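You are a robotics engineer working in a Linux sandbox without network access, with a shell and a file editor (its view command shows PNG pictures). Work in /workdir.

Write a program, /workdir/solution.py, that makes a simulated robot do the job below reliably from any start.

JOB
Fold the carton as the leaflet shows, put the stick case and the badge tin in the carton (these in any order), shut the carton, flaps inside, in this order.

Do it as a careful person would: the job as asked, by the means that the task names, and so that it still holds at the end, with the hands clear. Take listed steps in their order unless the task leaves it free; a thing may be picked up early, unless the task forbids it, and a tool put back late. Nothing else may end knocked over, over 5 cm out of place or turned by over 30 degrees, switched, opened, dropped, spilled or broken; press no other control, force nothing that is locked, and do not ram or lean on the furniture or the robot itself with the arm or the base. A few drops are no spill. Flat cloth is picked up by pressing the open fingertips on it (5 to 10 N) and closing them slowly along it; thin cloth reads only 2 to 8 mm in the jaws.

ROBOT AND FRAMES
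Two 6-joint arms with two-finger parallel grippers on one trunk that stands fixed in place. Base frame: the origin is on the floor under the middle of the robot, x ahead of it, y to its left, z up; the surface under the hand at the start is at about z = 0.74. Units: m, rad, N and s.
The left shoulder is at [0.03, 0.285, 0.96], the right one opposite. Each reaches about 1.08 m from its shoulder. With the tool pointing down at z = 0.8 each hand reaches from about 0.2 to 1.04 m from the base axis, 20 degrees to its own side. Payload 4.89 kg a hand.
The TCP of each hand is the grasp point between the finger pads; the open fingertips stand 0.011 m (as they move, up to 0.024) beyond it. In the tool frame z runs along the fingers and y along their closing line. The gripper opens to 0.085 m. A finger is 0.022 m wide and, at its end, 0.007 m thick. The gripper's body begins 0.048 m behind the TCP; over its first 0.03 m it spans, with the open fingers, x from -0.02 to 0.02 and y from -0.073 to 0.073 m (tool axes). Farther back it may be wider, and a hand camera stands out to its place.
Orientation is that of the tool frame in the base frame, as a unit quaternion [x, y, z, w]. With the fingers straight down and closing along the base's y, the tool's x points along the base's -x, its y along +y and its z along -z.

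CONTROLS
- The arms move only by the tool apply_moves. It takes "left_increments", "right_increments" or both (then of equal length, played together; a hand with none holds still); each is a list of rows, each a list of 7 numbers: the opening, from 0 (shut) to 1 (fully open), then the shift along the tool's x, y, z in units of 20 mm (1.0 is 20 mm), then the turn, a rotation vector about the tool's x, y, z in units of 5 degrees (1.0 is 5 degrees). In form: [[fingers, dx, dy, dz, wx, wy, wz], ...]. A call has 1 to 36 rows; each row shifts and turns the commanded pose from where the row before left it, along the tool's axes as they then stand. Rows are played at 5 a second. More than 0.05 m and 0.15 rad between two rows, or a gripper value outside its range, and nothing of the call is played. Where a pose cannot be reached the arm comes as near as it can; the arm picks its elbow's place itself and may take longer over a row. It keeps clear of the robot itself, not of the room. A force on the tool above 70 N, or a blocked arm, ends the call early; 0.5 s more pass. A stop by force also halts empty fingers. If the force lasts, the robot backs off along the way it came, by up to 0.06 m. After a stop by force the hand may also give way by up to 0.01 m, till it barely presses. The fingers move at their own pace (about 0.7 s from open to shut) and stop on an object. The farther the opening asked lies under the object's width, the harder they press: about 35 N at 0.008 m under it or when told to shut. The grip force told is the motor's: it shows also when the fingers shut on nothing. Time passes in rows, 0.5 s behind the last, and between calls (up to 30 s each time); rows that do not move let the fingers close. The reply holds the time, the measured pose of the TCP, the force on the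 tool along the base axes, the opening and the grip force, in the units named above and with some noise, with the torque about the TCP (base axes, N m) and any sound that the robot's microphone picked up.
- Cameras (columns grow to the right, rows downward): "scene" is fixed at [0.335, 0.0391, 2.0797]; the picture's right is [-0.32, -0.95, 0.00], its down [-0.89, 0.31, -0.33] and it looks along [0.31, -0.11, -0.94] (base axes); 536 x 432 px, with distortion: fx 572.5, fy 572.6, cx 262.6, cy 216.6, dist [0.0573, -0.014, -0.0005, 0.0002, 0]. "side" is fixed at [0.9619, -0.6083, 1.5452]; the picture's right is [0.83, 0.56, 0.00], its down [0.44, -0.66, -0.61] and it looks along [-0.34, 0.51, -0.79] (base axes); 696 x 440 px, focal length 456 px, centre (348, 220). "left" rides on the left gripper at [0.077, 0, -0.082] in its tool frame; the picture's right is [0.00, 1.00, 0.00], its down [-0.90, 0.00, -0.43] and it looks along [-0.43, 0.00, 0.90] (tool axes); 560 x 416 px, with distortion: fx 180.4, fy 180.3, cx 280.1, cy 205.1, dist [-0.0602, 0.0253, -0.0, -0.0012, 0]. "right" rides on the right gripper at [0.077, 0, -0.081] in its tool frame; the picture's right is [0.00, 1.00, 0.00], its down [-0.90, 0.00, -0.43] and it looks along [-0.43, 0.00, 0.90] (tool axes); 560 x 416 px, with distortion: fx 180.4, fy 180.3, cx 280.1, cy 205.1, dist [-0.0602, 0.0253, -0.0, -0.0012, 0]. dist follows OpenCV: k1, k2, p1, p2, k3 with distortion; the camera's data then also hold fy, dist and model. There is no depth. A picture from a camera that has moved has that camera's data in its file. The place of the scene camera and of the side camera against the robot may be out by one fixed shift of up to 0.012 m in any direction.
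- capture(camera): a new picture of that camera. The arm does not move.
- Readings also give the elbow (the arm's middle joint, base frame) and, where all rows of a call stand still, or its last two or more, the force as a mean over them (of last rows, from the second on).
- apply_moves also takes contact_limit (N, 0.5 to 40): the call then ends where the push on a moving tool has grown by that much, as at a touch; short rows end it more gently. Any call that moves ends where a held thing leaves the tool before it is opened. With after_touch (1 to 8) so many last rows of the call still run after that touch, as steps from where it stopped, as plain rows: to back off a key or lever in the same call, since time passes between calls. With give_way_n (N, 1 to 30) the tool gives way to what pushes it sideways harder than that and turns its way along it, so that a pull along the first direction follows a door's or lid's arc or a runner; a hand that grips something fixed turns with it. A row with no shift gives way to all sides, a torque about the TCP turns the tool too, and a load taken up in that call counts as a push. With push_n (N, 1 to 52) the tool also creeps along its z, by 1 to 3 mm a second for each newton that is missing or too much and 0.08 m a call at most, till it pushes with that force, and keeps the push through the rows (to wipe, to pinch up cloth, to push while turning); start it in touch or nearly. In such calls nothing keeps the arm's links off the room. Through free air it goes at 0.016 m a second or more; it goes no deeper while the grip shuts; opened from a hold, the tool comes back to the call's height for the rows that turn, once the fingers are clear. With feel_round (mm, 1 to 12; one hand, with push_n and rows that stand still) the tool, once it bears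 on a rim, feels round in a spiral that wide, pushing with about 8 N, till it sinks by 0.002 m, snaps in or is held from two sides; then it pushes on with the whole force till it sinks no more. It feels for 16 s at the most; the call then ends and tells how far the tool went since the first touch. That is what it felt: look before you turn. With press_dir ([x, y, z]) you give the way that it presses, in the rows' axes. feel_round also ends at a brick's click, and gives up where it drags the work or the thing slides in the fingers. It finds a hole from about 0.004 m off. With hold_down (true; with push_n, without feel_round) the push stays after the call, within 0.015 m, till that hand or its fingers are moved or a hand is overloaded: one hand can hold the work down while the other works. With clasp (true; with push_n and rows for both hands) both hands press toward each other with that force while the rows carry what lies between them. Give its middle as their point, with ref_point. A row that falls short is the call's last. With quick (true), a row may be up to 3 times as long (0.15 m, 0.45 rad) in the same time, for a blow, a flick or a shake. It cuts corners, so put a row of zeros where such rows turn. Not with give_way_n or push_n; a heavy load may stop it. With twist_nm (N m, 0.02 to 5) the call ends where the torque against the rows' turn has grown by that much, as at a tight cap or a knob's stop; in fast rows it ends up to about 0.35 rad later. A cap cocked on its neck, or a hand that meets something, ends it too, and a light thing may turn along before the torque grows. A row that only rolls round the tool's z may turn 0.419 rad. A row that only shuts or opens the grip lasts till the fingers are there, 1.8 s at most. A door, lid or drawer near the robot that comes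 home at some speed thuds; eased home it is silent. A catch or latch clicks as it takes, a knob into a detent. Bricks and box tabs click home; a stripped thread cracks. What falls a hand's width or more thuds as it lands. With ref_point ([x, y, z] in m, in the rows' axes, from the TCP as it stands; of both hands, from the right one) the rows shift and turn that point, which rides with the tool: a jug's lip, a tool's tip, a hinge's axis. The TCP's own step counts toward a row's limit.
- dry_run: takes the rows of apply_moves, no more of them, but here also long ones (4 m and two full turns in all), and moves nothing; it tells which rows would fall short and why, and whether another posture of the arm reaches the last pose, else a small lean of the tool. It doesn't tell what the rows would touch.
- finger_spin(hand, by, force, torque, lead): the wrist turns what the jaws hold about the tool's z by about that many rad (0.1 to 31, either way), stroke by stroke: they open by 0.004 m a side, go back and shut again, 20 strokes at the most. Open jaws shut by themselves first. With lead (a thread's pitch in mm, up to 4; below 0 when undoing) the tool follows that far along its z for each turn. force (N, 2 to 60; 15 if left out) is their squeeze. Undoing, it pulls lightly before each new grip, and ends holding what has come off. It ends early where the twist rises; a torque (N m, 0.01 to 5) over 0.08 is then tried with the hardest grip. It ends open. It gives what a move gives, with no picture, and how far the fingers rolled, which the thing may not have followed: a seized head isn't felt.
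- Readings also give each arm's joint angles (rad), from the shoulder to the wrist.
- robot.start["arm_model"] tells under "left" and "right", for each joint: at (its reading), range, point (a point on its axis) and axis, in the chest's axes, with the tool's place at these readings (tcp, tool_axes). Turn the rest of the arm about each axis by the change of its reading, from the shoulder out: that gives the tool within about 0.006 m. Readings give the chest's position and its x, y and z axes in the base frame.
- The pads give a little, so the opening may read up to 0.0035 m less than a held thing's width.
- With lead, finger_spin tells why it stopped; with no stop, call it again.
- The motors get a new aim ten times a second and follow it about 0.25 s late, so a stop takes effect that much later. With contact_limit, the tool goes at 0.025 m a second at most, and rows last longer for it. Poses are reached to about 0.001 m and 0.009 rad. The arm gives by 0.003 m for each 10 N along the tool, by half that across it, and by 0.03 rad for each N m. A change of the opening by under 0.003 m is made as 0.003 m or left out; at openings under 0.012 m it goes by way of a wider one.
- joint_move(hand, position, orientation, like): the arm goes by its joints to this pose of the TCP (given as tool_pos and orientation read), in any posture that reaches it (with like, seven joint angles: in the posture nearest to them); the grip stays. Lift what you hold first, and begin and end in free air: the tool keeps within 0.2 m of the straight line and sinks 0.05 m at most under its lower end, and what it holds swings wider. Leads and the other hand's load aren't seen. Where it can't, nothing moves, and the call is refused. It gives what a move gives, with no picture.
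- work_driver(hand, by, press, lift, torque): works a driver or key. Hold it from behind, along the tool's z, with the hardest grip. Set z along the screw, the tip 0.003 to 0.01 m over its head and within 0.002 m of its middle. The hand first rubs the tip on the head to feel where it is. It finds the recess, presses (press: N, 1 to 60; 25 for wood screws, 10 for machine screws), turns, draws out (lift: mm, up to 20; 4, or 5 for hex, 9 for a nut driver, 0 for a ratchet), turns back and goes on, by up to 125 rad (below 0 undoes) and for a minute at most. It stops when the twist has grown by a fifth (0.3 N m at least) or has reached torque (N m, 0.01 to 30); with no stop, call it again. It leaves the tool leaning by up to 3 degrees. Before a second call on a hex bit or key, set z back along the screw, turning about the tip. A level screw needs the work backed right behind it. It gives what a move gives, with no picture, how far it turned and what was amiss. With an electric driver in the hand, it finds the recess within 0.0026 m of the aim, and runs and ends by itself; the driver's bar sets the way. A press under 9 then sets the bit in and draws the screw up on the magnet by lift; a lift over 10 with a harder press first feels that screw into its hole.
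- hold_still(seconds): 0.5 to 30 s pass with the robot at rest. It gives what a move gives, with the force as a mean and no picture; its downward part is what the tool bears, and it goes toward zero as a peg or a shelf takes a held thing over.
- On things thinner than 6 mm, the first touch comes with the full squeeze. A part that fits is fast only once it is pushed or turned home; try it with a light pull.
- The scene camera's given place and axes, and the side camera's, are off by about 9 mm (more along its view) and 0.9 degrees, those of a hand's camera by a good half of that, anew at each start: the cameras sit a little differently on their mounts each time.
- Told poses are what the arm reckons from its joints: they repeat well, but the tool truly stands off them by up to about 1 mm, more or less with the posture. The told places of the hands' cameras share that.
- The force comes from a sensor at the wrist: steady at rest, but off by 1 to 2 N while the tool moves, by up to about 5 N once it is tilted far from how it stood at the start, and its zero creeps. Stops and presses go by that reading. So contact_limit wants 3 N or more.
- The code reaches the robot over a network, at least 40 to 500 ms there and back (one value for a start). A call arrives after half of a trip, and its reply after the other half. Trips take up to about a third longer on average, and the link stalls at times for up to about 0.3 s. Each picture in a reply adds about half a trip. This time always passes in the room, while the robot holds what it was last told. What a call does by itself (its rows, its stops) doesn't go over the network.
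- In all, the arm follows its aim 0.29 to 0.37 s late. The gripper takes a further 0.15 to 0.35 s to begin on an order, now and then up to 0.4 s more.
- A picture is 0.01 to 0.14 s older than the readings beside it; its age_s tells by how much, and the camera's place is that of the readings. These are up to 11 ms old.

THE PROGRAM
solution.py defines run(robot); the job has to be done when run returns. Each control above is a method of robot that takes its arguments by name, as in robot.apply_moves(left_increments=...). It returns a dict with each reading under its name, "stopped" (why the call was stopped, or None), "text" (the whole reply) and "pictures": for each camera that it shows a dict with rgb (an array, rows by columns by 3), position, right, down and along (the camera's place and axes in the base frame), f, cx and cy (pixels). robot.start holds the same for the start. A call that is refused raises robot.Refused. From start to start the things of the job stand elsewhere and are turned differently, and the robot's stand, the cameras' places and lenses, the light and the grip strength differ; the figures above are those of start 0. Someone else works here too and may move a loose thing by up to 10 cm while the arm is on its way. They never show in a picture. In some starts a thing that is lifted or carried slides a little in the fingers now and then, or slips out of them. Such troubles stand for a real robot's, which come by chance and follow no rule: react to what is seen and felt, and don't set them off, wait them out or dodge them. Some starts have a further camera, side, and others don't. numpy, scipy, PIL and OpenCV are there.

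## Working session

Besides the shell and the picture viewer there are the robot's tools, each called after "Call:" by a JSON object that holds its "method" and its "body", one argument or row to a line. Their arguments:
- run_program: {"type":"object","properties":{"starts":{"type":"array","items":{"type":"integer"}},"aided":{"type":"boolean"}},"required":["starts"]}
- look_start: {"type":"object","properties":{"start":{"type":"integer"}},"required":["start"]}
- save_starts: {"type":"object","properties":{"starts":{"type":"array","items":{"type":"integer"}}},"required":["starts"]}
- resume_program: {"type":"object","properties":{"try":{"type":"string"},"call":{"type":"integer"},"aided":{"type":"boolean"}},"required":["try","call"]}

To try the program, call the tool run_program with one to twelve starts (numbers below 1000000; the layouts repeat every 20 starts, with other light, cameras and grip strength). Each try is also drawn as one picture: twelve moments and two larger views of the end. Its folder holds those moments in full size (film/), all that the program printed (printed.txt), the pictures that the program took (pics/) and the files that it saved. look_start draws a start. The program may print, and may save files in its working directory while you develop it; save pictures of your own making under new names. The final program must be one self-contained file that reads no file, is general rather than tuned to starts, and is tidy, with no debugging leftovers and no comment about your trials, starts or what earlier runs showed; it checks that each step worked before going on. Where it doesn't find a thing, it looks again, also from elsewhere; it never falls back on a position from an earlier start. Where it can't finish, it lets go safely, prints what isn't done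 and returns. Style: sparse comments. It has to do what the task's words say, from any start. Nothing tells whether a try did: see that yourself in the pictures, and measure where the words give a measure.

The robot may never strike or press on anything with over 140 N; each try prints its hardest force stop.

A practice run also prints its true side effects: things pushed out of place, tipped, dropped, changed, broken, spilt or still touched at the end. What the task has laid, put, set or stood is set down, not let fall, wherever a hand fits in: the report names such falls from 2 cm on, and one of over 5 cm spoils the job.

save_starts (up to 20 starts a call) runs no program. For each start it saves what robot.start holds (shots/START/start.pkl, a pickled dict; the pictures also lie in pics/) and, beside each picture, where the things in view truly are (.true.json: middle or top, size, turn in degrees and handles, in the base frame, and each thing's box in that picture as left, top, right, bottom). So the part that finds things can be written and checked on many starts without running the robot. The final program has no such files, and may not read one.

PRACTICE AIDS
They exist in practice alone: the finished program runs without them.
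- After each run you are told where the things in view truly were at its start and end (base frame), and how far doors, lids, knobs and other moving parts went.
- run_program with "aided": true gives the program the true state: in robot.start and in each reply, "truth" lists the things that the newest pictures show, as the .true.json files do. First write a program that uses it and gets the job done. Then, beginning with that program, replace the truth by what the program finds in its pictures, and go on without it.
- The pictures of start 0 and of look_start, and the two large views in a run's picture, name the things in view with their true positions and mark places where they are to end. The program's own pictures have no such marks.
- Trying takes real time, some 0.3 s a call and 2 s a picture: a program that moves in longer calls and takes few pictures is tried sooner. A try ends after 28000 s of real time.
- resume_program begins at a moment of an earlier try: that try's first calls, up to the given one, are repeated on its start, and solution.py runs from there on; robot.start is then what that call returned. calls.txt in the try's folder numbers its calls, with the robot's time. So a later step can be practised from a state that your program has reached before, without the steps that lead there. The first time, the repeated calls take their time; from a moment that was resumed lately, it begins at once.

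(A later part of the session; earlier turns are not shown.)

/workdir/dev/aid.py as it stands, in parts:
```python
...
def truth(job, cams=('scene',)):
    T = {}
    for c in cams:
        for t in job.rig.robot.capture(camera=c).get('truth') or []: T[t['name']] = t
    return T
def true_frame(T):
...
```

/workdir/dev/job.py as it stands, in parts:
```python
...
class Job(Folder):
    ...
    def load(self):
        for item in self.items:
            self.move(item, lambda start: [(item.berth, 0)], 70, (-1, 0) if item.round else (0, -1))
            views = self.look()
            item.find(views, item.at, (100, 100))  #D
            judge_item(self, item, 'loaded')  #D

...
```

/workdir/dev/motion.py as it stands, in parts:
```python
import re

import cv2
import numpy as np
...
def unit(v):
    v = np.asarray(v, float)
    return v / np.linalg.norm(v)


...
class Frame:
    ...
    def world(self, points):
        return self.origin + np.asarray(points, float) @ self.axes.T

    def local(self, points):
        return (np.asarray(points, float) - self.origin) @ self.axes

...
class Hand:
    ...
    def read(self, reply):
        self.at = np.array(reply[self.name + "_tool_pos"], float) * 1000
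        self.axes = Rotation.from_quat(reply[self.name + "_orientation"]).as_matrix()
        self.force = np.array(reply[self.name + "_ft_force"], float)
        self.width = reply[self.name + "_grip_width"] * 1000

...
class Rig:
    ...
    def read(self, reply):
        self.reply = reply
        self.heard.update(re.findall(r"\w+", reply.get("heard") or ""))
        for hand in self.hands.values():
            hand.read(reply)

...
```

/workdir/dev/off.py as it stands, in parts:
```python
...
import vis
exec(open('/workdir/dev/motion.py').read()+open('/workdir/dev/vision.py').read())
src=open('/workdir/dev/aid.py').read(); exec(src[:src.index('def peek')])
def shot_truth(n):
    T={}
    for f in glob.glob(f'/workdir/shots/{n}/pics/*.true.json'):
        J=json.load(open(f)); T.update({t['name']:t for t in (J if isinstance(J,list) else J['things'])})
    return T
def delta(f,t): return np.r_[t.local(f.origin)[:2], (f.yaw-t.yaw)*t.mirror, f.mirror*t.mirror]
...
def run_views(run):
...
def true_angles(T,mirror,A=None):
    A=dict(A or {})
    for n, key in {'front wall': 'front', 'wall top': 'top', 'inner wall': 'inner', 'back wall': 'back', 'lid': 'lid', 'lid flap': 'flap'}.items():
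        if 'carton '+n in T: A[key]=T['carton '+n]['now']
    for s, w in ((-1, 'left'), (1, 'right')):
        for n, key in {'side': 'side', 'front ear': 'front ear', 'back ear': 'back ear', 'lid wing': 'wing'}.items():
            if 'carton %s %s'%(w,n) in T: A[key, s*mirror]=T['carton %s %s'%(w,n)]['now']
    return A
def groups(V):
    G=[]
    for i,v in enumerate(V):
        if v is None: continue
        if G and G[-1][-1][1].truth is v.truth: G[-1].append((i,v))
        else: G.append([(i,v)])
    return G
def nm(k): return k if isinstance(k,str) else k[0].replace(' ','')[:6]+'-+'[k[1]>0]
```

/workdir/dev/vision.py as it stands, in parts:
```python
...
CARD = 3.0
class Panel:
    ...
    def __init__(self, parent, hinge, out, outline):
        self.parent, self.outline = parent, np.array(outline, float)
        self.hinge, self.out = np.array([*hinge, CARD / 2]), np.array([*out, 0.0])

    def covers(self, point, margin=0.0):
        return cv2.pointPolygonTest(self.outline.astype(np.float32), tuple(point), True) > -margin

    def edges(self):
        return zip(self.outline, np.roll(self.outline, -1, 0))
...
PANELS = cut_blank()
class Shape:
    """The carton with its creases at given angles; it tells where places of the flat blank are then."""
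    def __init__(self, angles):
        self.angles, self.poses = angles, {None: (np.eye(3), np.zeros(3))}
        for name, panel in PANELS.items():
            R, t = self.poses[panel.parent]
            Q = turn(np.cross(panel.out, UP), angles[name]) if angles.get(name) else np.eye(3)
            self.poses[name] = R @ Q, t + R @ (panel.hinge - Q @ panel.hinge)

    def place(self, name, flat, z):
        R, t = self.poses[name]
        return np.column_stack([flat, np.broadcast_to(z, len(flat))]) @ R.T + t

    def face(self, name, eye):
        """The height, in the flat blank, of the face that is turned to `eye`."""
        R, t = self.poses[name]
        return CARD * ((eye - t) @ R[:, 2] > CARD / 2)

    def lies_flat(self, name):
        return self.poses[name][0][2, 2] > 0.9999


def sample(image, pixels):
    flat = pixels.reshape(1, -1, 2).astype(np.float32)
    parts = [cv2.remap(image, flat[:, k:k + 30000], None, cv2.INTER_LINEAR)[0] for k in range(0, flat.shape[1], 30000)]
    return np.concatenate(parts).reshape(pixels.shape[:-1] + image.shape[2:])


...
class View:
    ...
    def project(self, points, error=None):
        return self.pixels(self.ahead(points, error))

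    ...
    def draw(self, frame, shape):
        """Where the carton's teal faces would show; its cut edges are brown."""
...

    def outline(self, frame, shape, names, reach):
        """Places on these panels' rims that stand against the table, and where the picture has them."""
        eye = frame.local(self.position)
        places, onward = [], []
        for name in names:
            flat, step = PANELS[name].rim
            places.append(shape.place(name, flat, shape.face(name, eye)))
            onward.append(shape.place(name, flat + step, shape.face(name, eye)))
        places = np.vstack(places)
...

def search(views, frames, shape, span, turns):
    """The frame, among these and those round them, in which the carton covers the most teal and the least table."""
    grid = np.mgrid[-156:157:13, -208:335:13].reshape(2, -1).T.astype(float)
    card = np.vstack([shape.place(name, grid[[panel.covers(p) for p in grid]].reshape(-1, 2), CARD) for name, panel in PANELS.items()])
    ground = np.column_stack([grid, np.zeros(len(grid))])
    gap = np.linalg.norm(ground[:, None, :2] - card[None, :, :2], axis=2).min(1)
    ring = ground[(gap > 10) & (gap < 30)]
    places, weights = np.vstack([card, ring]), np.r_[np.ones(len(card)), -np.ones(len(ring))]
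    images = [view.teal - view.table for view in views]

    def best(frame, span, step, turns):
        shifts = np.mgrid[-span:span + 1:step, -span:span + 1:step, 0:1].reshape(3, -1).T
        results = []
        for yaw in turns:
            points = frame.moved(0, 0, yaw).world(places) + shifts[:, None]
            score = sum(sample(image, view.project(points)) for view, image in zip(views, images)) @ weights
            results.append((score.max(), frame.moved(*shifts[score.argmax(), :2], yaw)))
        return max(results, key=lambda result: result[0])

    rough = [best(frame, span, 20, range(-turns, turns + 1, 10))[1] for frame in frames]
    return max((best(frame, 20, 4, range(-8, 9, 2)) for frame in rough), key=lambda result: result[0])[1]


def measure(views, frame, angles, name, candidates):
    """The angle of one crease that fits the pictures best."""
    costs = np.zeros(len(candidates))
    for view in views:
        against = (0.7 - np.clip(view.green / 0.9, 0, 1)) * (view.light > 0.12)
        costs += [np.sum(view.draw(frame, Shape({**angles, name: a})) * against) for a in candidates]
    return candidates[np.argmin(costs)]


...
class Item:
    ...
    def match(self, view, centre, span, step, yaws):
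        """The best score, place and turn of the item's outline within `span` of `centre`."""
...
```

```bash
cd /workdir && cat runs/048_start4/printed.txt | head -40; grep -n capture runs/048_start4/calls.txt | sed -n 20,30p; cat dev/fake2.py dev/kin.py
```

```text
[survey q 0.84 edge 562.0] t=3 #2 err [ 3.7 -2.9  0.2] at [848. 176.] -14.8  
[stick case seek] score 0.80 err [-6.  0.  4.] 1
[badge tin seek] score 0.66 err [-8. -4.  4.] 
[stick case close] score 0.87 err [-2. -1.  4.] 1
[stick case close] score 0.89 err [ 0. -2.  4.] 1
[stick case close] score 0.88 err [-1. -1.  4.] 1
    grip w 39.9 39 N
[look q 0.92] t=44 #7 err [0.8 0.2 0.5] at [847. 176.] -14.8  
[look q 0.72] t=60 #9 err [ 2.1 -1.9 -0.2] at [736.  14.] 3.3  
[look q 0.83] t=71 #11 err [ 1.2 -0.6  0.4] at [729. -33.] -0.2  
[calibrated q 0.99] t=85 #17 err [-0.4  0.2 -0.1] at [729. -33.] -0.2  
== fold_sides
[look q 1.00] t=102 #18 err [-0.3  0.4 -0.1] at [729. -33.] -0.2  
SHORT right [ 2.6  1.  -1. ] [-0.3 -0.1 -0.3]
[look q 0.98] t=134 #19 err [-0.8  0.2 -0.1] at [730. -33.] 0.2 sr=87 efr=-14 ebr=-14 
[look q 0.99] t=145 #20 err [-0.5  0.5 -0.1] at [728. -33.] 0.4  
[look q 0.94] t=180 #21 err [-0.   0.6  0. ] at [728. -33.] -0.1 sl=85 efl=-9 
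== fold_ears
[look q 1.05] t=215 #22 err [0.2 0.4 0. ] at [728. -33.] -0.0 sl=81 sr=83 ebl=79 ebr=81 
[look q 0.96] t=223 #24 err [-1.2  1.  -0.2] at [728. -33.] 0.1  
[look q 0.84] t=235 #25 err [-3.4  1.1  0.2] at [728. -33.] 0.1  
SHORT left [73.3 36.9 69.5] [ 0.2 -0.6  0.7]
[look q 0.94] t=265 #26 err [-2.   1.1  0.4] at [728. -33.] 0.2 efr=80 
== fold_front
[look q 0.85] t=294 #27 err [-5.   2.   0.2] at [728. -33.] 0.2 sl=74 efl=-14 fw=41 top=16 
    pinch w 16.5 grip 25 [-6.6 -0.9  7. ]
    press [-17.6  -6.5  60.2] set()
[look q 0.66] t=336 #29 err [0.8 0.6 0.1] at [730. -31.] -1.1 sr=87 efl=-10 efr=85 fw=52 top=55 in=52 
== fold_lid
[look q 0.54] t=406 #31 err [1.8 0.1 0.4] at [727. -29.] -1.2 flap=56 wr=94 
[look q 0.55] t=447 #33 err [ 0.5 -0.   0.2] at [728. -29.] -1.5 wl=93 
== fold_back
[stick case close] score 0.65 err [ 1.2 -0.1  4. ] -1
    grip w 39.9 39 N
[look q 0.65] t=472 #36 err [-0.5  0.9 -0.2] at [710.  17.] 13.2 sl=67 fw=51 
[look q 0.48] t=520 #38 err [3.3 1.  1.9] at [709.  18.] 13.1 sr=83 efr=82 wr=90 
== load
[stick case close] score 0.79 err [-0.8  0.1  4. ] 0
    grip w 39.9 38 N
[look q 0.50] t=544 #41 err [3.2 2.4 1.6] at [707.  18.] 13.0  
77:77 145.1 s capture
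90:90 180.0 s capture
99:99 214.6 s capture
104:104 223.3 s capture
105:105 223.4 s capture
111:111 234.7 s capture
120:120 265.3 s capture
132:132 294.0 s capture
154:154 335.6 s capture
155:155 335.8 s capture
186:186 405.9 s capture
import sys; sys.path.insert(0,'/workdir/dev'); from fake import *
sp=importlib.util.spec_from_file_location('sol','/workdir/solution.py'); m=importlib.util.module_from_spec(sp); sp.loader.exec_module(m)
m.feel=m.peek=m.judge=m.judge_item=lambda *a,**k:None
m.Spy=lambda r:r
EDGE={}
def survey(j):
    T={}
    for c in('scene','left','right'): T.update({t['name']:t for t in j.rig.robot.capture(c)['truth']})
    j.frame=m.true_frame(T); j.choose_hands()
    vs=[m.View(j.rig.robot.start['pictures'][c],j.cameras[c]) for c in j.cameras]; j.edge=min(m.table_edge([v],740) or 999 for v in vs); print('edge',j.edge)
    for it in j.items: it.at=np.array(T[it.name]['centre'])*1000; it.yaw=T[it.name]['yaw']
    next(j.overviews())
m.Job.survey=survey; m.Job.snap=lambda j,*h:[]
m.fit=lambda v,f,*a,**k:(f,1); m.Item.find=lambda *a,**k:True
_am=Fake.apply_moves
def am(s,**k):
    r=_am(s,**k)
    for h in('left','right'):
        w=round(r[h+'_grip_width']*1000)
        if w==0 and getattr(m,'CARRY',0): r[h+'_grip_width']=m.CARRY/1000
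    return r
Fake.apply_moves=am
_mv=m.Job.move
def mv(j,item,*a):
    m.CARRY=item.width; print('   move',item.name,item.at); r=_mv(j,item,*a); m.CARRY=0; return r
m.Job.move=mv
for n in sys.argv[1:]:
    print('#####',n); f=Fake(int(n)); m.run(f); print('calls',f.calls,'t',f.r['clock'])
import numpy as np
from scipy.spatial.transform import Rotation as Rot
class Kin:
    def __init__(s,m,chest=(0,0,0.96)):
        k=[0,1,3,4,5,6]
        s.at=np.array(m['at'])[k]; s.rng=np.array(m['range'])[k]
        s.pt=np.array(m['point'])[k]+chest; s.ax=np.array(m['axis'])[k]; s.ax/=np.linalg.norm(s.ax,axis=1)[:,None]
        s.tcp=np.array(m['tcp'])+chest; s.R=Rot.from_matrix(np.array(m['tool_axes']).T).as_matrix()
    def fk(s,q):
        R=np.eye(3); t=np.zeros(3); P=[];A=[]
        for p,a,d in zip(s.pt,s.ax,q-s.at):
            P.append(R@p+t); A.append(R@a)
            K=np.array([[0,-a[2],a[1]],[a[2],0,-a[0]],[-a[1],a[0],0]]); Q=np.eye(3)+np.sin(d)*K+(1-np.cos(d))*K@K
            t=t+R@(p-Q@p); R=R@Q
        return R@s.tcp+t,R@s.R,np.array(P),np.array(A)
    def ik(s,p,R,q=None):
        q=(s.at if q is None else q).copy()
        for _ in range(60):
            x,X,P,A=s.fk(q); e=np.r_[p-x,0.3*Rot.from_matrix(R@X.T).as_rotvec()]
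            if np.linalg.norm(e)<1e-4: break
            J=np.vstack([np.cross(A,x-P).T,0.3*A.T]); d=np.linalg.solve(J.T@J+1e-4*np.eye(6),J.T@e)
            q=np.clip(q+d*min(1,0.3/np.abs(d).max()),s.rng[:,0],s.rng[:,1])
        return q,np.linalg.norm(e)
```

```bash
cd /workdir && grep -n "" runs/048_start4/calls.txt | sed -n 200,228p | cut -d: -f2- | tr '\n' ';'; ls runs/048_start4/pics | tail -22 | tr '\n' ' '; python3 - <<'EOF'
exec(open('/workdir/dev/off.py').read())
V,cams=run_views('048_start4')
ims=[cv2.imread(V[i].file) for i in (31,32,33,34,35)]
ims.append(np.zeros_like(ims[0]))
cv2.imwrite('pics/t.png',np.vstack([np.hstack(ims[:3]),np.hstack(ims[3:])]))
for i in (31,33,34): print(V[i].truth.get('stick case'),V[i].truth.get('carton'))
EOF
```

```text
200 440.6 s apply_moves;201 442.0 s apply_moves;202 445.7 s apply_moves;203 446.8 s hold_still;204 446.9 s capture;205 447.0 s capture;206 449.8 s apply_moves;207 450.9 s hold_still;208 451.0 s capture;209 453.2 s apply_moves;210 454.8 s apply_moves;211 457.3 s apply_moves;212 463.6 s apply_moves;213 465.2 s apply_moves;214 468.5 s apply_moves;215 471.4 s apply_moves;216 472.5 s hold_still;217 472.6 s capture;218 472.7 s capture;219 478.2 s apply_moves;220 480.4 s apply_moves;221 481.3 s apply_moves;222 488.4 s apply_moves;223 494.7 s apply_moves;224 505.3 s hold_still;225 511.3 s apply_moves;226 512.7 s apply_moves;227 515.1 s apply_moves;228 518.4 s apply_moves;271_right.json 271_right.png 274_left.json 274_left.png 284_left.json 284_left.png 285_right.json 285_right.png 288_left.json 288_left.png 298_left.json 298_left.png 299_right.json 299_right.png 310_scene.json 310_scene.png 317_scene.json 317_scene.png 327_left.json 327_left.png 328_right.json 328_right.png {'name': 'stick case', 'centre': [0.731, -0.47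, 0.748], 'size': [0.088, 0.04, 0.017], 'yaw': 180.0, 'tilt': 0, 'foot_top_z': [0.74, 0.757]} {'name': 'carton', 'centre': [0.728, -0.029, 0.742], 'size': [0.163, 0.153, 0.003], 'yaw': 179.0, 'tilt': 0, 'foot_top_z': [0.74, 0.743]}
{'name': 'stick case', 'centre': [0.731, -0.47, 0.748], 'size': [0.088, 0.04, 0.017], 'yaw': 180.0, 'tilt': 0, 'foot_top_z': [0.74, 0.757]} {'name': 'carton', 'centre': [0.728, -0.029, 0.742], 'size': [0.163, 0.153, 0.003], 'yaw': 179.0, 'tilt': 0, 'foot_top_z': [0.74, 0.743]}
{'name': 'stick case', 'centre': [0.865, -0.052, 0.748], 'size': [0.088, 0.04, 0.017], 'yaw': 179.0, 'tilt': 0, 'foot_top_z': [0.74, 0.757]} {'name': 'carton', 'centre': [0.71, 0.017, 0.741], 'size': [0.163, 0.153, 0.003], 'yaw': -167.0, 'tilt': 0, 'foot_top_z': [0.74, 0.743]}
```

View /workdir/pics/t.png

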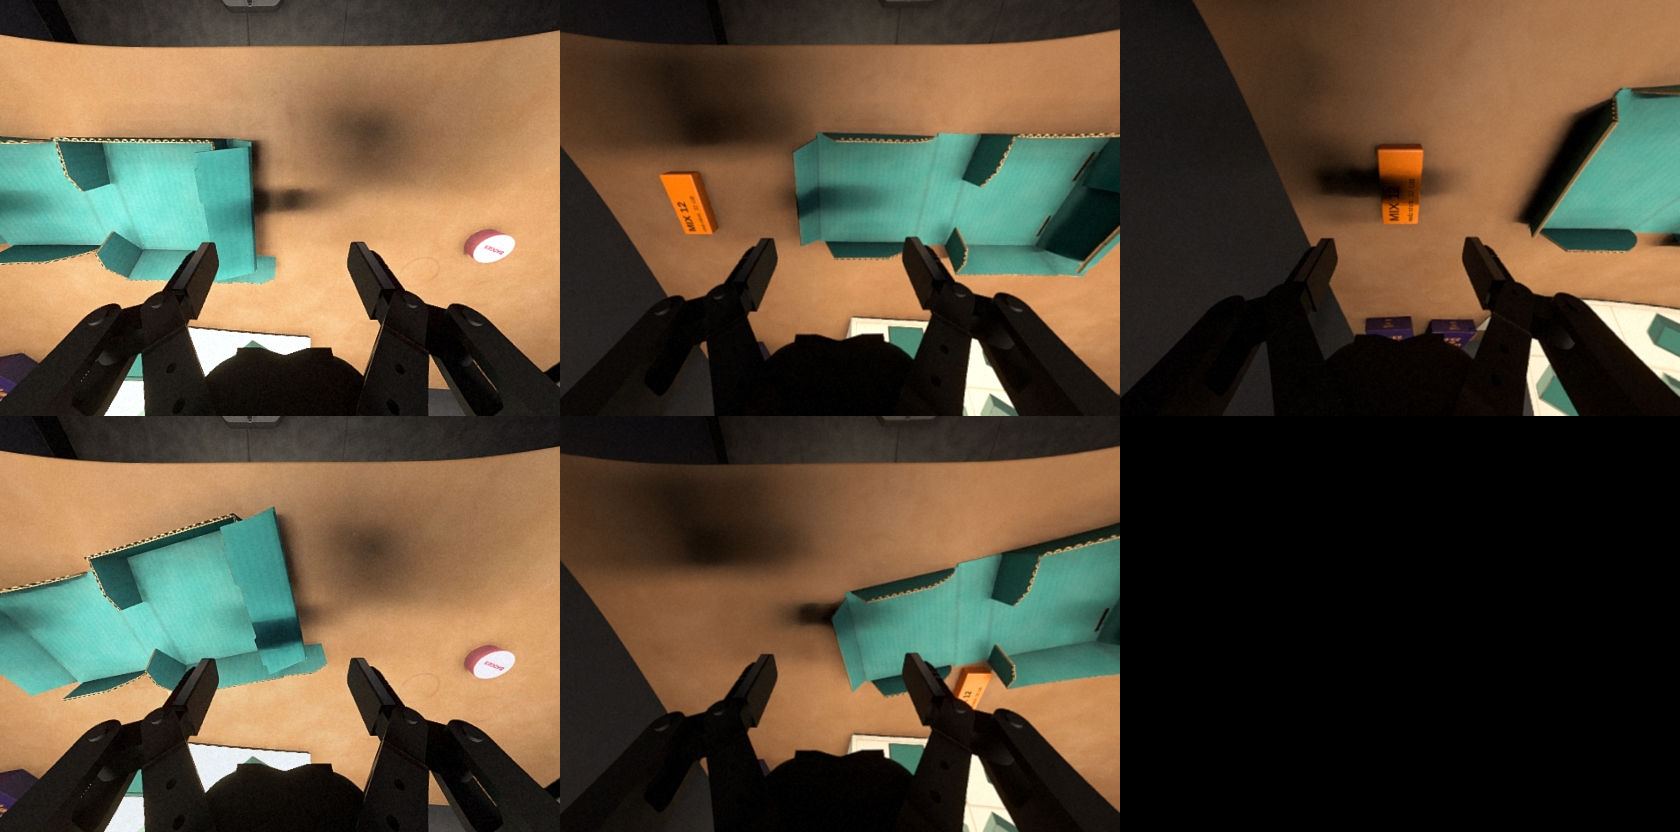

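```bash
cd /workdir && sed -n 1,32p runs/048_start4/calls.txt | tr '\n' ';'; python3 - <<'EOF'
exec(open('/workdir/dev/off.py').read())
log=pickle.load(open('runs/048_start4/log.pkl','rb'))
for i in range(7): print(i,log[i]['camera'],np.round(log[i]['picture']['position'],3),log[i]['truth'].get('stick case'))
for n in range(20):
    T=shot_truth(n); t=true_frame(T)
    print(n,'carton',t.origin[:2].round(),round(t.yaw),t.mirror,'case',T['stick case']['centre'][:2],T['stick case']['yaw'],'tin',T['badge tin']['centre'][:2])
EOF
```

```text
1 2.2 s apply_moves;2 3.2 s hold_still;3 3.3 s capture;4 3.5 s capture;5 9.8 s apply_moves;6 10.9 s hold_still;7 11.0 s capture;8 12.4 s apply_moves;9 14.1 s apply_moves;10 17.2 s apply_moves;11 18.5 s apply_moves;12 19.6 s hold_still;13 19.6 s capture;14 21.2 s apply_moves;15 22.3 s hold_still;16 22.4 s capture;17 23.8 s apply_moves;18 25.4 s apply_moves;19 27.9 s apply_moves;20 31.4 s apply_moves;21 33.0 s apply_moves;22 36.3 s apply_moves;23 40.0 s apply_moves;24 42.8 s apply_moves;25 43.8 s hold_still;26 43.9 s capture;27 44.0 s capture;28 47.3 s apply_moves;29 55.2 s apply_moves;30 56.9 s apply_moves;31 59.3 s apply_moves;32 60.3 s hold_still;0 left [0.46 0.23 1.13] {'name': 'stick case', 'centre': [0.776, -0.277, 0.748], 'size': [0.088, 0.04, 0.017], 'yaw': 160.0, 'tilt': 0, 'foot_top_z': [0.74, 0.757]}
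1 right [ 0.46 -0.23  1.13] {'name': 'stick case', 'centre': [0.776, -0.277, 0.748], 'size': [0.088, 0.04, 0.017], 'yaw': 160.0, 'tilt': 0, 'foot_top_z': [0.74, 0.757]}
2 right [ 0.68 -0.25  0.91] {'name': 'stick case', 'centre': [0.776, -0.277, 0.748], 'size': [0.088, 0.04, 0.017], 'yaw': 160.0, 'tilt': 0, 'foot_top_z': [0.74, 0.757]}
3 right [ 0.68 -0.25  0.9 ] {'name': 'stick case', 'centre': [0.755, -0.232, 0.748], 'size': [0.088, 0.04, 0.017], 'yaw': 158.0, 'tilt': 0, 'foot_top_z': [0.74, 0.757]}
4 right [ 0.67 -0.2   0.9 ] {'name': 'stick case', 'centre': [0.755, -0.232, 0.748], 'size': [0.088, 0.04, 0.017], 'yaw': 158.0, 'tilt': 0, 'foot_top_z': [0.74, 0.757]}
5 left [0.63 0.32 0.96] {'name': 'stick case', 'centre': [0.731, -0.47, 0.748], 'size': [0.088, 0.04, 0.017], 'yaw': 180.0, 'tilt': 0, 'foot_top_z': [0.74, 0.757]}
6 right [ 0.63 -0.06  0.96] {'name': 'stick case', 'centre': [0.731, -0.47, 0.748], 'size': [0.088, 0.04, 0.017], 'yaw': 180.0, 'tilt': 0, 'foot_top_z': [0.74, 0.757]}
0 carton [649. -96.] -7 1 case [0.76, -0.41] -81.0 tin [0.843, 0.298]
1 carton [693.  11.] 33 1 case [0.911, -0.181] -40.0 tin [0.724, 0.427]
2 carton [640.  12.] -19 1 case [0.607, -0.318] -50.0 tin [0.621, 0.467]
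3 carton [708.  63.] 8 1 case [0.636, -0.277] -82.0 tin [0.768, 0.457]
4 carton [848. 176.] -15 -1 case [0.776, -0.277] 160.0 tin [0.798, 0.42]
5 carton [683. -25.] 29 1 case [0.833, -0.443] 164.0 tin [0.792, 0.239]
6 carton [663. -50.] 8 1 case [0.861, -0.063] 154.0 tin [0.846, 0.116]
7 carton [771. -60.] -22 1 case [0.69, -0.434] -14.0 tin [0.768, 0.315]
8 carton [652.  89.] 11 1 case [0.579, -0.197] 174.0 tin [0.712, 0.434]
9 carton [653.  39.] -25 -1 case [0.794, -0.376] -135.0 tin [0.798, 0.346]
10 carton [ 742. -120.] -6 1 case [0.76, -0.418] -161.0 tin [0.789, 0.318]
11 carton [735. -37.] -7 1 case [0.765, -0.315] -65.0 tin [0.627, 0.274]
12 carton [646. -72.] -17 -1 case [0.676, -0.483] -156.0 tin [0.548, 0.313]
13 carton [793.  29.] 13 1 case [0.861, -0.277] 166.0 tin [0.635, 0.366]
14 carton [645.  21.] 18 1 case [0.773, -0.354] 49.0 tin [0.878, 0.277]
15 carton [618. -19.] -26 -1 case [0.638, -0.415] 58.0 tin [0.814, 0.258]
16 carton [662. 181.] -14 -1 case [0.777, -0.152] 92.0 tin [0.692, 0.415]
17 carton [555.  23.] 33 1 case [0.642, -0.252] -11.0 tin [0.526, 0.486]
18 carton [719.  34.] -49 -1 case [0.735, -0.339] 140.0 tin [0.841, 0.3]
19 carton [ 676. -133.] 31 1 case [0.592, -0.422] -115.0 tin [0.751, 0.154]
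```

```bash
cd /workdir && cp -r dev dev_ctx4 && python3 - <<'EOF'
s=open('dev/vision.py').read()
def rep(a,b):
    global s
    assert s.count(a)==1,(s.count(a),a); s=s.replace(a,b)
rep('''        self.hinge, self.out = np.array([*hinge, CARD / 2]), np.array([*out, 0.0])
''','''        self.hinge, self.out = np.array([*hinge, CARD / 2]), np.array([*out, 0.0])
        self.winding = np.sign(cv2.contourArea(self.outline.astype(np.float32), True))
        pieces = [(a, b, int(np.linalg.norm(b - a) / 3)) for a, b in self.edges()]
        self.rim = np.array([a + (b - a) * (k + 0.5) / n for a, b, n in pieces for k in range(n)])
        self.onward = np.array([unit(b - a) for a, b, n in pieces for _ in range(n)])
''')
rep('''    def lies_flat(self, name):''','''    def rims(self, eye=None, step=0):
        return np.vstack([self.place(name, panel.rim + step * panel.onward, CARD / 2 if eye is None else self.face(name, eye))
                          for name, panel in PANELS.items()])

    def lies_flat(self, name):''')
rep("self.angles, self.poses = angles, {None: (np.eye(3), np.zeros(3))}","self.poses = {None: (np.eye(3), np.zeros(3))}")
a=s.index("    def outline(self, frame, shape, names, reach):"); b=s.index("def search(")
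s=s[:a]+'''    def outline(self, frame, shape, reach):
        """The places on the carton's rims that stand against the table, and where the picture has them."""
        eye = frame.local(self.position)
        places = shape.rims(eye)
        at = self.project(frame.world(places))
        along = self.project(frame.world(shape.rims(eye, 1))) - at
        along /= np.linalg.norm(along, axis=1, keepdims=True) + 1e-9
        normal = along[:, ::-1] * (1, -1)
        drawn = self.draw(frame, shape)
        normal *= np.sign(sample(drawn, at - 2 * normal) - sample(drawn, at + 2 * normal))[:, None]
        sides = sample(drawn, at[:, None] + np.array([-4, -2, 2, 4, 6])[:, None] * normal[:, None]) > 0.5
        inside = np.all((at > 8) & (at < np.array(drawn.shape[::-1]) - 8), 1)
        seen = sample(self.teal + self.table, at - 3 * normal) + sample(self.teal + self.table, at + 3 * normal) > 1.8
        seen &= inside & np.all(sides == (1, 1, 0, 0, 0), 1)
        steps = np.arange(-reach - 3, reach + 3.1, 0.5)
        line = at[:, None] + steps[:, None] * normal[:, None]
        tint = sum(sample(self.tint, line + k * along[:, None]) for k in (-1, 0, 1)) / 3
        drop = tint[:, 4:-8] - tint[:, 8:-4]
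        sound = (sample(self.teal, line)[:, :-12] > 0.9) & (sample(self.table, line)[:, 12:] > 0.9)
        best = np.argmax(drop * sound * np.exp(-(steps[6:-6] / reach) ** 2), 1).clip(1, drop.shape[1] - 2)
        rows = np.arange(len(at))
        before, peak, after = (drop[rows, best + k] for k in (-1, 0, 1))
        offset = steps[6:-6][best] + 0.25 * np.clip((after - before) / (2 * peak - before - after + 1e-9), -1, 1)
        found = seen & sound[rows, best] & (peak > 0.02)
        return Edges(found, places[found], normal[found], (at + offset[:, None] * normal)[found], seen.sum())


Edges = namedtuple("Edges", "found places normal pixels expected")


def fit(views, frame, angles, loose=(), reaches=(10, 5, 3), calibrate=False):
    """Move the frame and turn the loose creases till the rims lie on the pictures' edges.

    Gives the frame, the angles and the share of the rims that match.
    """
    cameras = list({id(view.camera): view.camera for view in views}.values()) * calibrate
    given, turned, n = angles, np.zeros(len(loose)), 3 + len(loose)
    for reach in reaches:
        shape = Shape(angles)
        edges = [view.outline(frame, shape, reach) for view in views]
        count = sum(len(edge.places) for edge in edges)
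        if count < 25:
            return frame, given, 0.0
        rims = shape.rims()
        swings = np.array([Shape({**angles, name: angles[name] + 1}).rims() - rims for name in loose]).reshape(-1, *rims.shape)

        def misses(x):
            moved, swung = frame.moved(*x[:3]), np.tensordot(x[3:n] - turned, swings, 1)
            errors = dict(zip(cameras, x[n:].reshape(-1, 6)))
            parts = [np.sum((view.project(moved.world(e.places + swung[e.found]), errors.get(view.camera)) - e.pixels) * e.normal, 1)
                     for view, e in zip(views, edges)]
            return np.concatenate(parts + [e * (0.1, 0.1, 0.1, 0.5, 0.5, 0.5) for e in errors.values()] + [x[:3] * 0.02, x[3:n] * 0.15])

        def loss(squares):
            """Far misses of the edges count little; the priors at the end count in full."""
            soft = (np.arange(len(squares)) < count) / (reach / 5) ** 2
            slope = 1 / (1 + soft * squares)
            return np.array([np.where(soft, -np.log(slope) * (reach / 5) ** 2, squares), slope, -soft * slope ** 2])

        result = least_squares(misses, np.concatenate([np.zeros(3), turned] + [c.error for c in cameras]), loss=loss, ftol=1e-4)
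        frame, turned = frame.moved(*result.x[:3]), result.x[3:n]
        angles = {**given, **{name: given[name] + by for name, by in zip(loose, turned)}}
        for camera, error in zip(cameras, result.x[n:].reshape(-1, 6)):
            camera.error = error
    return frame, angles, np.sum(np.abs(result.fun[:count]) < 1.5) / sum(edge.expected for edge in edges)


'''+s[b:]
rep('''    """The angle of one crease that fits the pictures best."""
    costs = np.zeros(len(candidates))
''','''    """The angle of one crease that fits the pictures best; the given one, unless they tell otherwise."""
    costs = 0.5 * np.abs(candidates - angles[name])
''')
open('dev/vision.py','w').write(s)
m=open('dev/motion.py').read().replace("import re\n","import re\nfrom collections import namedtuple\n",1); open('dev/motion.py','w').write(m)
EOF
cat > dev/t2.py <<'EOF'
exec(open('/workdir/dev/off.py').read())
rng=np.random.default_rng(0)
for run in ('048_start17','048_start4','048_start0'):
    V,cams=run_views(run)
    txt=open(f'runs/{run}/printed.txt').read(); n=int(re.search(r'calibrated.*#(\d+)',txt).group(1))
    f=true_frame(V[n-1].truth); f,_,q=fit(V[n-6:n],f,{},(),(10,5,3,3),calibrate=True)
    A={}
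    print(run,delta(f,true_frame(V[n-1].truth)),q)
    for g in groups(V):
        T=g[0][1].truth
        if g[0][0]<n or 'carton' not in T: continue
        t=true_frame(T); A=true_angles(T,t.mirror,A); views=[v for _,v in g]
        if A.get('lid',0)>70 and A.get('flap',0)>60: A['back']=90
        locked=A.get('front',0)>85
        loose=[k for k in A if abs(A[k])>4 and not(locked and (k in('front','top','inner') or k[0] in('side','front ear')))]
        G={k:(A[k]+rng.uniform(-8,8)*(0.5 if k in('back','front','lid') else 1) if k in loose else 90*(abs(A[k])>4)) for k in A}
        t0=time.time()
        fr,B,q=fit(views,t.moved(*rng.uniform(-3,3,2),rng.uniform(-1,1)),G,loose)
        print(g[0][0],''.join(v.name[0] for v in views),delta(fr,t)[:3].round(1),'q%.2f'%q,' '.join('%s %+.0f'%(nm(k),B[k]-A[k]) for k in loose),'%.1fs'%(time.time()-t0))
EOF
python3 dev/t2.py
```

```text
048_start17 [ 0.18  0.03 -0.23  1.  ] 0.9579004920721705
13 l [ 0.8  0.2 -0.1] q0.99  0.1s
14 l [ 0.3  0.1 -0.1] q0.92 side- -1 fronte- +5 backea- +11 0.0s
15 l [ 0.1  0.5 -0.1] q0.88 side- +3 fronte- +5 backea- -3 0.1s
16 l [ 0.3  0.2 -0.1] q0.99 side- +1 fronte- +6 side+ +1 fronte+ -1 backea- -2 0.1s
17 l [ 0.3  0.2 -0.1] q0.99 side- +1 fronte- +2 side+ +1 fronte+ -0 backea+ +8 backea- +3 0.1s
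18 rl [ 0.2  0.4 -0.2] q0.95 side- -1 fronte- -2 side+ +0 fronte+ -0 backea+ -3 backea- +6 0.1s
20 r [ 0.   0.7 -0.3] q0.90 side- +2 fronte- -2 side+ +0 fronte+ -1 backea+ +6 backea- -4 0.1s
21 r [-0.3  0.8 -0. ] q0.86 side- +3 fronte- -4 side+ -0 fronte+ -7 backea+ -3 backea- -6 0.0s
22 r [-1.5  1.2 -0. ] q0.88 front +2 side- +1 fronte- -5 side+ -2 fronte+ +1 backea+ -2 backea- +3 0.1s
23 rl [ 0.5  0.4 -0. ] q0.92 backea+ -4 backea- +2 0.1s
25 rl [ 0.8  2.  -0.2] q0.95 flap +3 wing- -1 backea+ +1 backea- +8 0.1s
27 rl [ 0.6  2.7 -0.4] q0.92 flap +5 wing- +0 backea+ +1 backea- -1 wing+ +1 0.1s
29 l [ 2.8  2.8 -0.7] q0.00 flap +4 wing- +7 backea+ +7 backea- -8 wing+ +6 0.0s
30 rl [ 0.8  2.7 -0.3] q0.91 flap +5 wing- +6 backea+ +2 backea- -0 wing+ +0 0.1s
32 rl [0.9 0.8 0. ] q0.91 back +0 flap -1 wing- +7 backea+ +1 backea- +4 wing+ +2 0.1s
34 r [1.6 3.6 0.8] q1.00 back +2 flap +0 wing- +7 backea+ -7 backea- +5 wing+ -7 0.1s
35 rl [1.1 1.1 0.2] q0.92 back +0 flap -4 wing- -4 backea+ +1 backea- -4 wing+ +0 0.1s
37 r [ 0.8 -0.7  0.4] q0.87 back -3 flap +1 wing- -3 backea+ -2 backea- +5 wing+ -2 0.1s
38 rl [1.  0.8 0.2] q0.88 back +0 flap +6 wing- -6 backea+ -3 backea- +7 wing+ +1 0.1s
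42 rl [-3.6  0.3 -0.6] q0.82 back -3 lid -2 flap -7 wing- +3 backea+ +3 backea- +3 wing+ +7 0.1s
048_start4 [-0.38  0.16 -0.14  1.  ] 0.9646924829157175
17 r [-0.3  0.4 -0.1] q0.98  0.0s
18 r [-0.8  0.2 -0.1] q0.89 side- +4 fronte- +4 backea- -6 0.0s
19 r [-0.4  0.6 -0. ] q0.88 side- -2 fronte- -2 backea- +12 0.0s
20 r [2.5 0.3 0.6] q0.95 side+ +4 fronte+ +4 side- +7 fronte- +7 backea- +4 0.0s
21 r [-0.3  0.4 -0.1] q0.96 side+ -0 fronte+ +0 side- +1 fronte- -2 backea- +7 backea+ +1 0.0s
22 lr [-0.6  1.  -0.1] q0.93 side+ -0 fronte+ +1 side- -1 fronte- -1 backea- -8 backea+ +2 0.1s
24 l [-2.2  1.1  0.4] q0.88 side+ -4 fronte+ +2 side- +1 fronte- -1 backea- +2 backea+ +8 0.1s
25 l [-1.5  1.   0.3] q0.88 side+ -2 fronte+ +2 side- +1 fronte- +4 backea- -7 backea+ -1 0.1s
26 l [-1.1  1.6  0.1] q0.93 front +1 top -2 side+ -2 fronte+ -1 side- +0 fronte- +6 backea- +2 backea+ +1 0.1s
27 lr [0.2 0.5 0. ] q0.90 front +1 top -7 inner -3 side+ -6 fronte+ -1 side- +2 fronte- -5 backea- +5 backea+ -1 0.1s
29 lr [-0.6  0.4 -0.2] q0.94 front +3 top -5 inner +1 flap -1 side+ -7 fronte+ -2 side- -1 fronte- +5 wing- -1 backea- -3 backea+ -0 0.1s
31 lr [-0.2 -0.4 -0.1] q0.94 front +4 top -10 inner -0 flap -3 side+ -6 fronte+ -2 wing+ -1 side- -1 fronte- -2 wing- -1 backea- +1 backea+ -3 0.1s
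33 r [-2.1 -0.6 -0.5] q0.84 front +3 top -6 inner +3 flap +5 side+ +8 fronte+ +6 wing+ -1 side- +8 fronte- +8 wing- +0 backea- +4 backea+ +7 0.1s
34 lr [1.5 0.9 0.1] q0.89 front +2 top +4 inner +1 flap -1 side+ +5 fronte+ +2 wing+ -1 side- -3 fronte- -1 wing- +2 backea- -4 backea+ -3 0.1s
36 lr [ 0.1  1.3 -0.2] q0.47 front +0 top -4 inner +3 flap +1 side+ +2 fronte+ -1 wing+ +5 side- -2 fronte- -1 wing- -10 backea- -3 backea+ +1 0.1s
38 l [-0.3  1.6 -0. ] q0.97 front +2 top -4 inner -5 back +1 flap +1 side+ -0 fronte+ +6 wing+ -0 side- +3 fronte- -3 wing- -5 backea- +3 backea+ +0 0.1s
39 lr [-0.1  0.2  0.1] q0.84 front +1 top -8 inner -6 back +1 flap +5 side+ +1 fronte+ +0 wing+ -0 side- -1 fronte- +3 wing- +4 backea- +1 backea+ -1 0.1s
41 l [0.5 0.3 0.5] q0.00 front -1 top +8 inner +7 back -3 flap +1 side+ +3 fronte+ -6 wing+ -3 side- +3 fronte- +6 wing- -3 backea- -4 backea+ +5 0.0s
42 lr [ 0.1 -0.8  0.1] q0.91 front +3 top -24 inner +11 back +1 flap +8 side+ +2 fronte+ -1 wing+ -0 side- -1 fronte- +4 wing- +2 backea- +2 backea+ -4 0.3s
46 lr [-0.7 -2.  -0.3] q0.90 front +5 top -10 inner +3 back -7 lid +3 flap -4 side+ +0 fronte+ -5 wing+ +5 side- +2 fronte- +5 wing- +0 backea- +5 backea+ +7 0.4s
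048_start0 [-0.96 -0.53 -0.14  1.  ] 0.9375351716375915
12 l [-0.8 -0.9  0. ] q0.95  0.0s
13 l [-1.1 -0.9 -0.2] q0.95 side- +0 fronte- +7 backea- -0 0.0s
14 l [-1.1 -0.8 -0. ] q0.94 side- +0 fronte- +5 backea- -0 0.0s
15 l [ 1.  -1.   0.4] q0.95 side- +8 fronte- +1 side+ +2 fronte+ +2 backea- +4 0.0s
16 l [-0.8 -1.  -0. ] q0.98 side- +2 fronte- -4 side+ -0 fronte+ +1 backea- +1 backea+ +1 0.1s
17 rl [-1.2 -0.2 -0.1] q0.97 side- -1 fronte- -1 side+ -0 fronte+ +0 backea- +1 backea+ -3 0.1s
19 r [-1.8  0.5  0.1] q0.93 side- -0 fronte- -0 side+ -1 fronte+ +1 backea- +8 backea+ +3 0.0s
20 r [-2.   0.6  0.2] q0.91 side- -0 fronte- -4 side+ -1 fronte+ +3 backea- +6 backea+ +3 0.0s
21 r [-1.9  0.7  0. ] q0.94 front +1 side- -0 fronte- -5 side+ -1 fronte+ +6 backea- -7 backea+ -5 0.1s
22 rl [ 0.7 -0.6  0.3] q0.92 front +3 top -0 inner +1 side- +6 fronte- -5 side+ +8 fronte+ -1 backea- -5 backea+ -9 0.1s
24 rl [-1.2 -0.1 -0.3] q0.94 front +2 top -3 inner +1 flap -0 side- +5 fronte- -2 wing- +2 side+ +5 fronte+ +2 backea- -2 backea+ -6 0.1s
26 rl [-0.8 -1.  -0.1] q0.94 front +3 top -0 inner -1 flap -2 side- -1 fronte- +8 wing- +1 side+ +6 fronte+ -0 wing+ -1 backea- +7 backea+ -7 0.3s
28 l [-0.9  1.9 -0.3] q0.98 front +4 top +6 inner +7 flap +2 side- +0 fronte- +5 wing- +2 side+ -4 fronte+ +7 wing+ +0 backea- +4 backea+ +0 0.1s
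29 rl [-1.6 -1.2 -0.4] q0.93 front +3 top -8 inner +5 flap -2 side- +6 fronte- -3 wing- +4 side+ -1 fronte+ +7 wing+ -2 backea- +5 backea+ -7 0.1s
31 rl [-1.9 -0.6 -0.4] q0.86 front +3 top -6 inner +2 back +0 flap -3 side- -1 fronte- +2 wing- +4 side+ -1 fronte+ +1 wing+ +0 backea- +1 backea+ -3 0.1s
33 r [ 0.2 -2.   0.6] q0.00 front -2 top +2 inner -4 back +3 flap -4 side- +3 fronte- +1 wing- +2 side+ +6 fronte+ -5 wing+ -6 backea- -6 backea+ -7 0.0s
34 rl [-1.9 -0.9 -0.4] q0.88 front +3 top -3 inner +0 back -1 flap -2 side- -0 fronte- -3 wing- +7 side+ -2 fronte+ +3 wing+ -1 backea- +3 backea+ -4 0.1s
36 r [-1.7 -0.3 -0.1] q0.95 front +3 top +2 inner -6 back +1 flap -3 side- +7 fronte- -0 wing- +6 side+ -1 fronte+ +5 wing+ -1 backea- +3 backea+ -8 0.1s
37 rl [-1.3  0.2 -0.4] q0.84 front +4 top +11 inner -15 back +1 flap +1 side- -1 fronte- +3 wing- -6 side+ -1 fronte+ -0 wing+ +1 backea- -6 backea+ -4 0.2s
41 rl [-2.4  1.2 -0.1] q0.84 front +1 top -17 inner +14 back +2 lid -2 flap -4 side- +4 fronte- +4 wing- -2 side+ -2 fronte+ -2 wing+ -2 backea- +4 backea+ +6 0.2s
```

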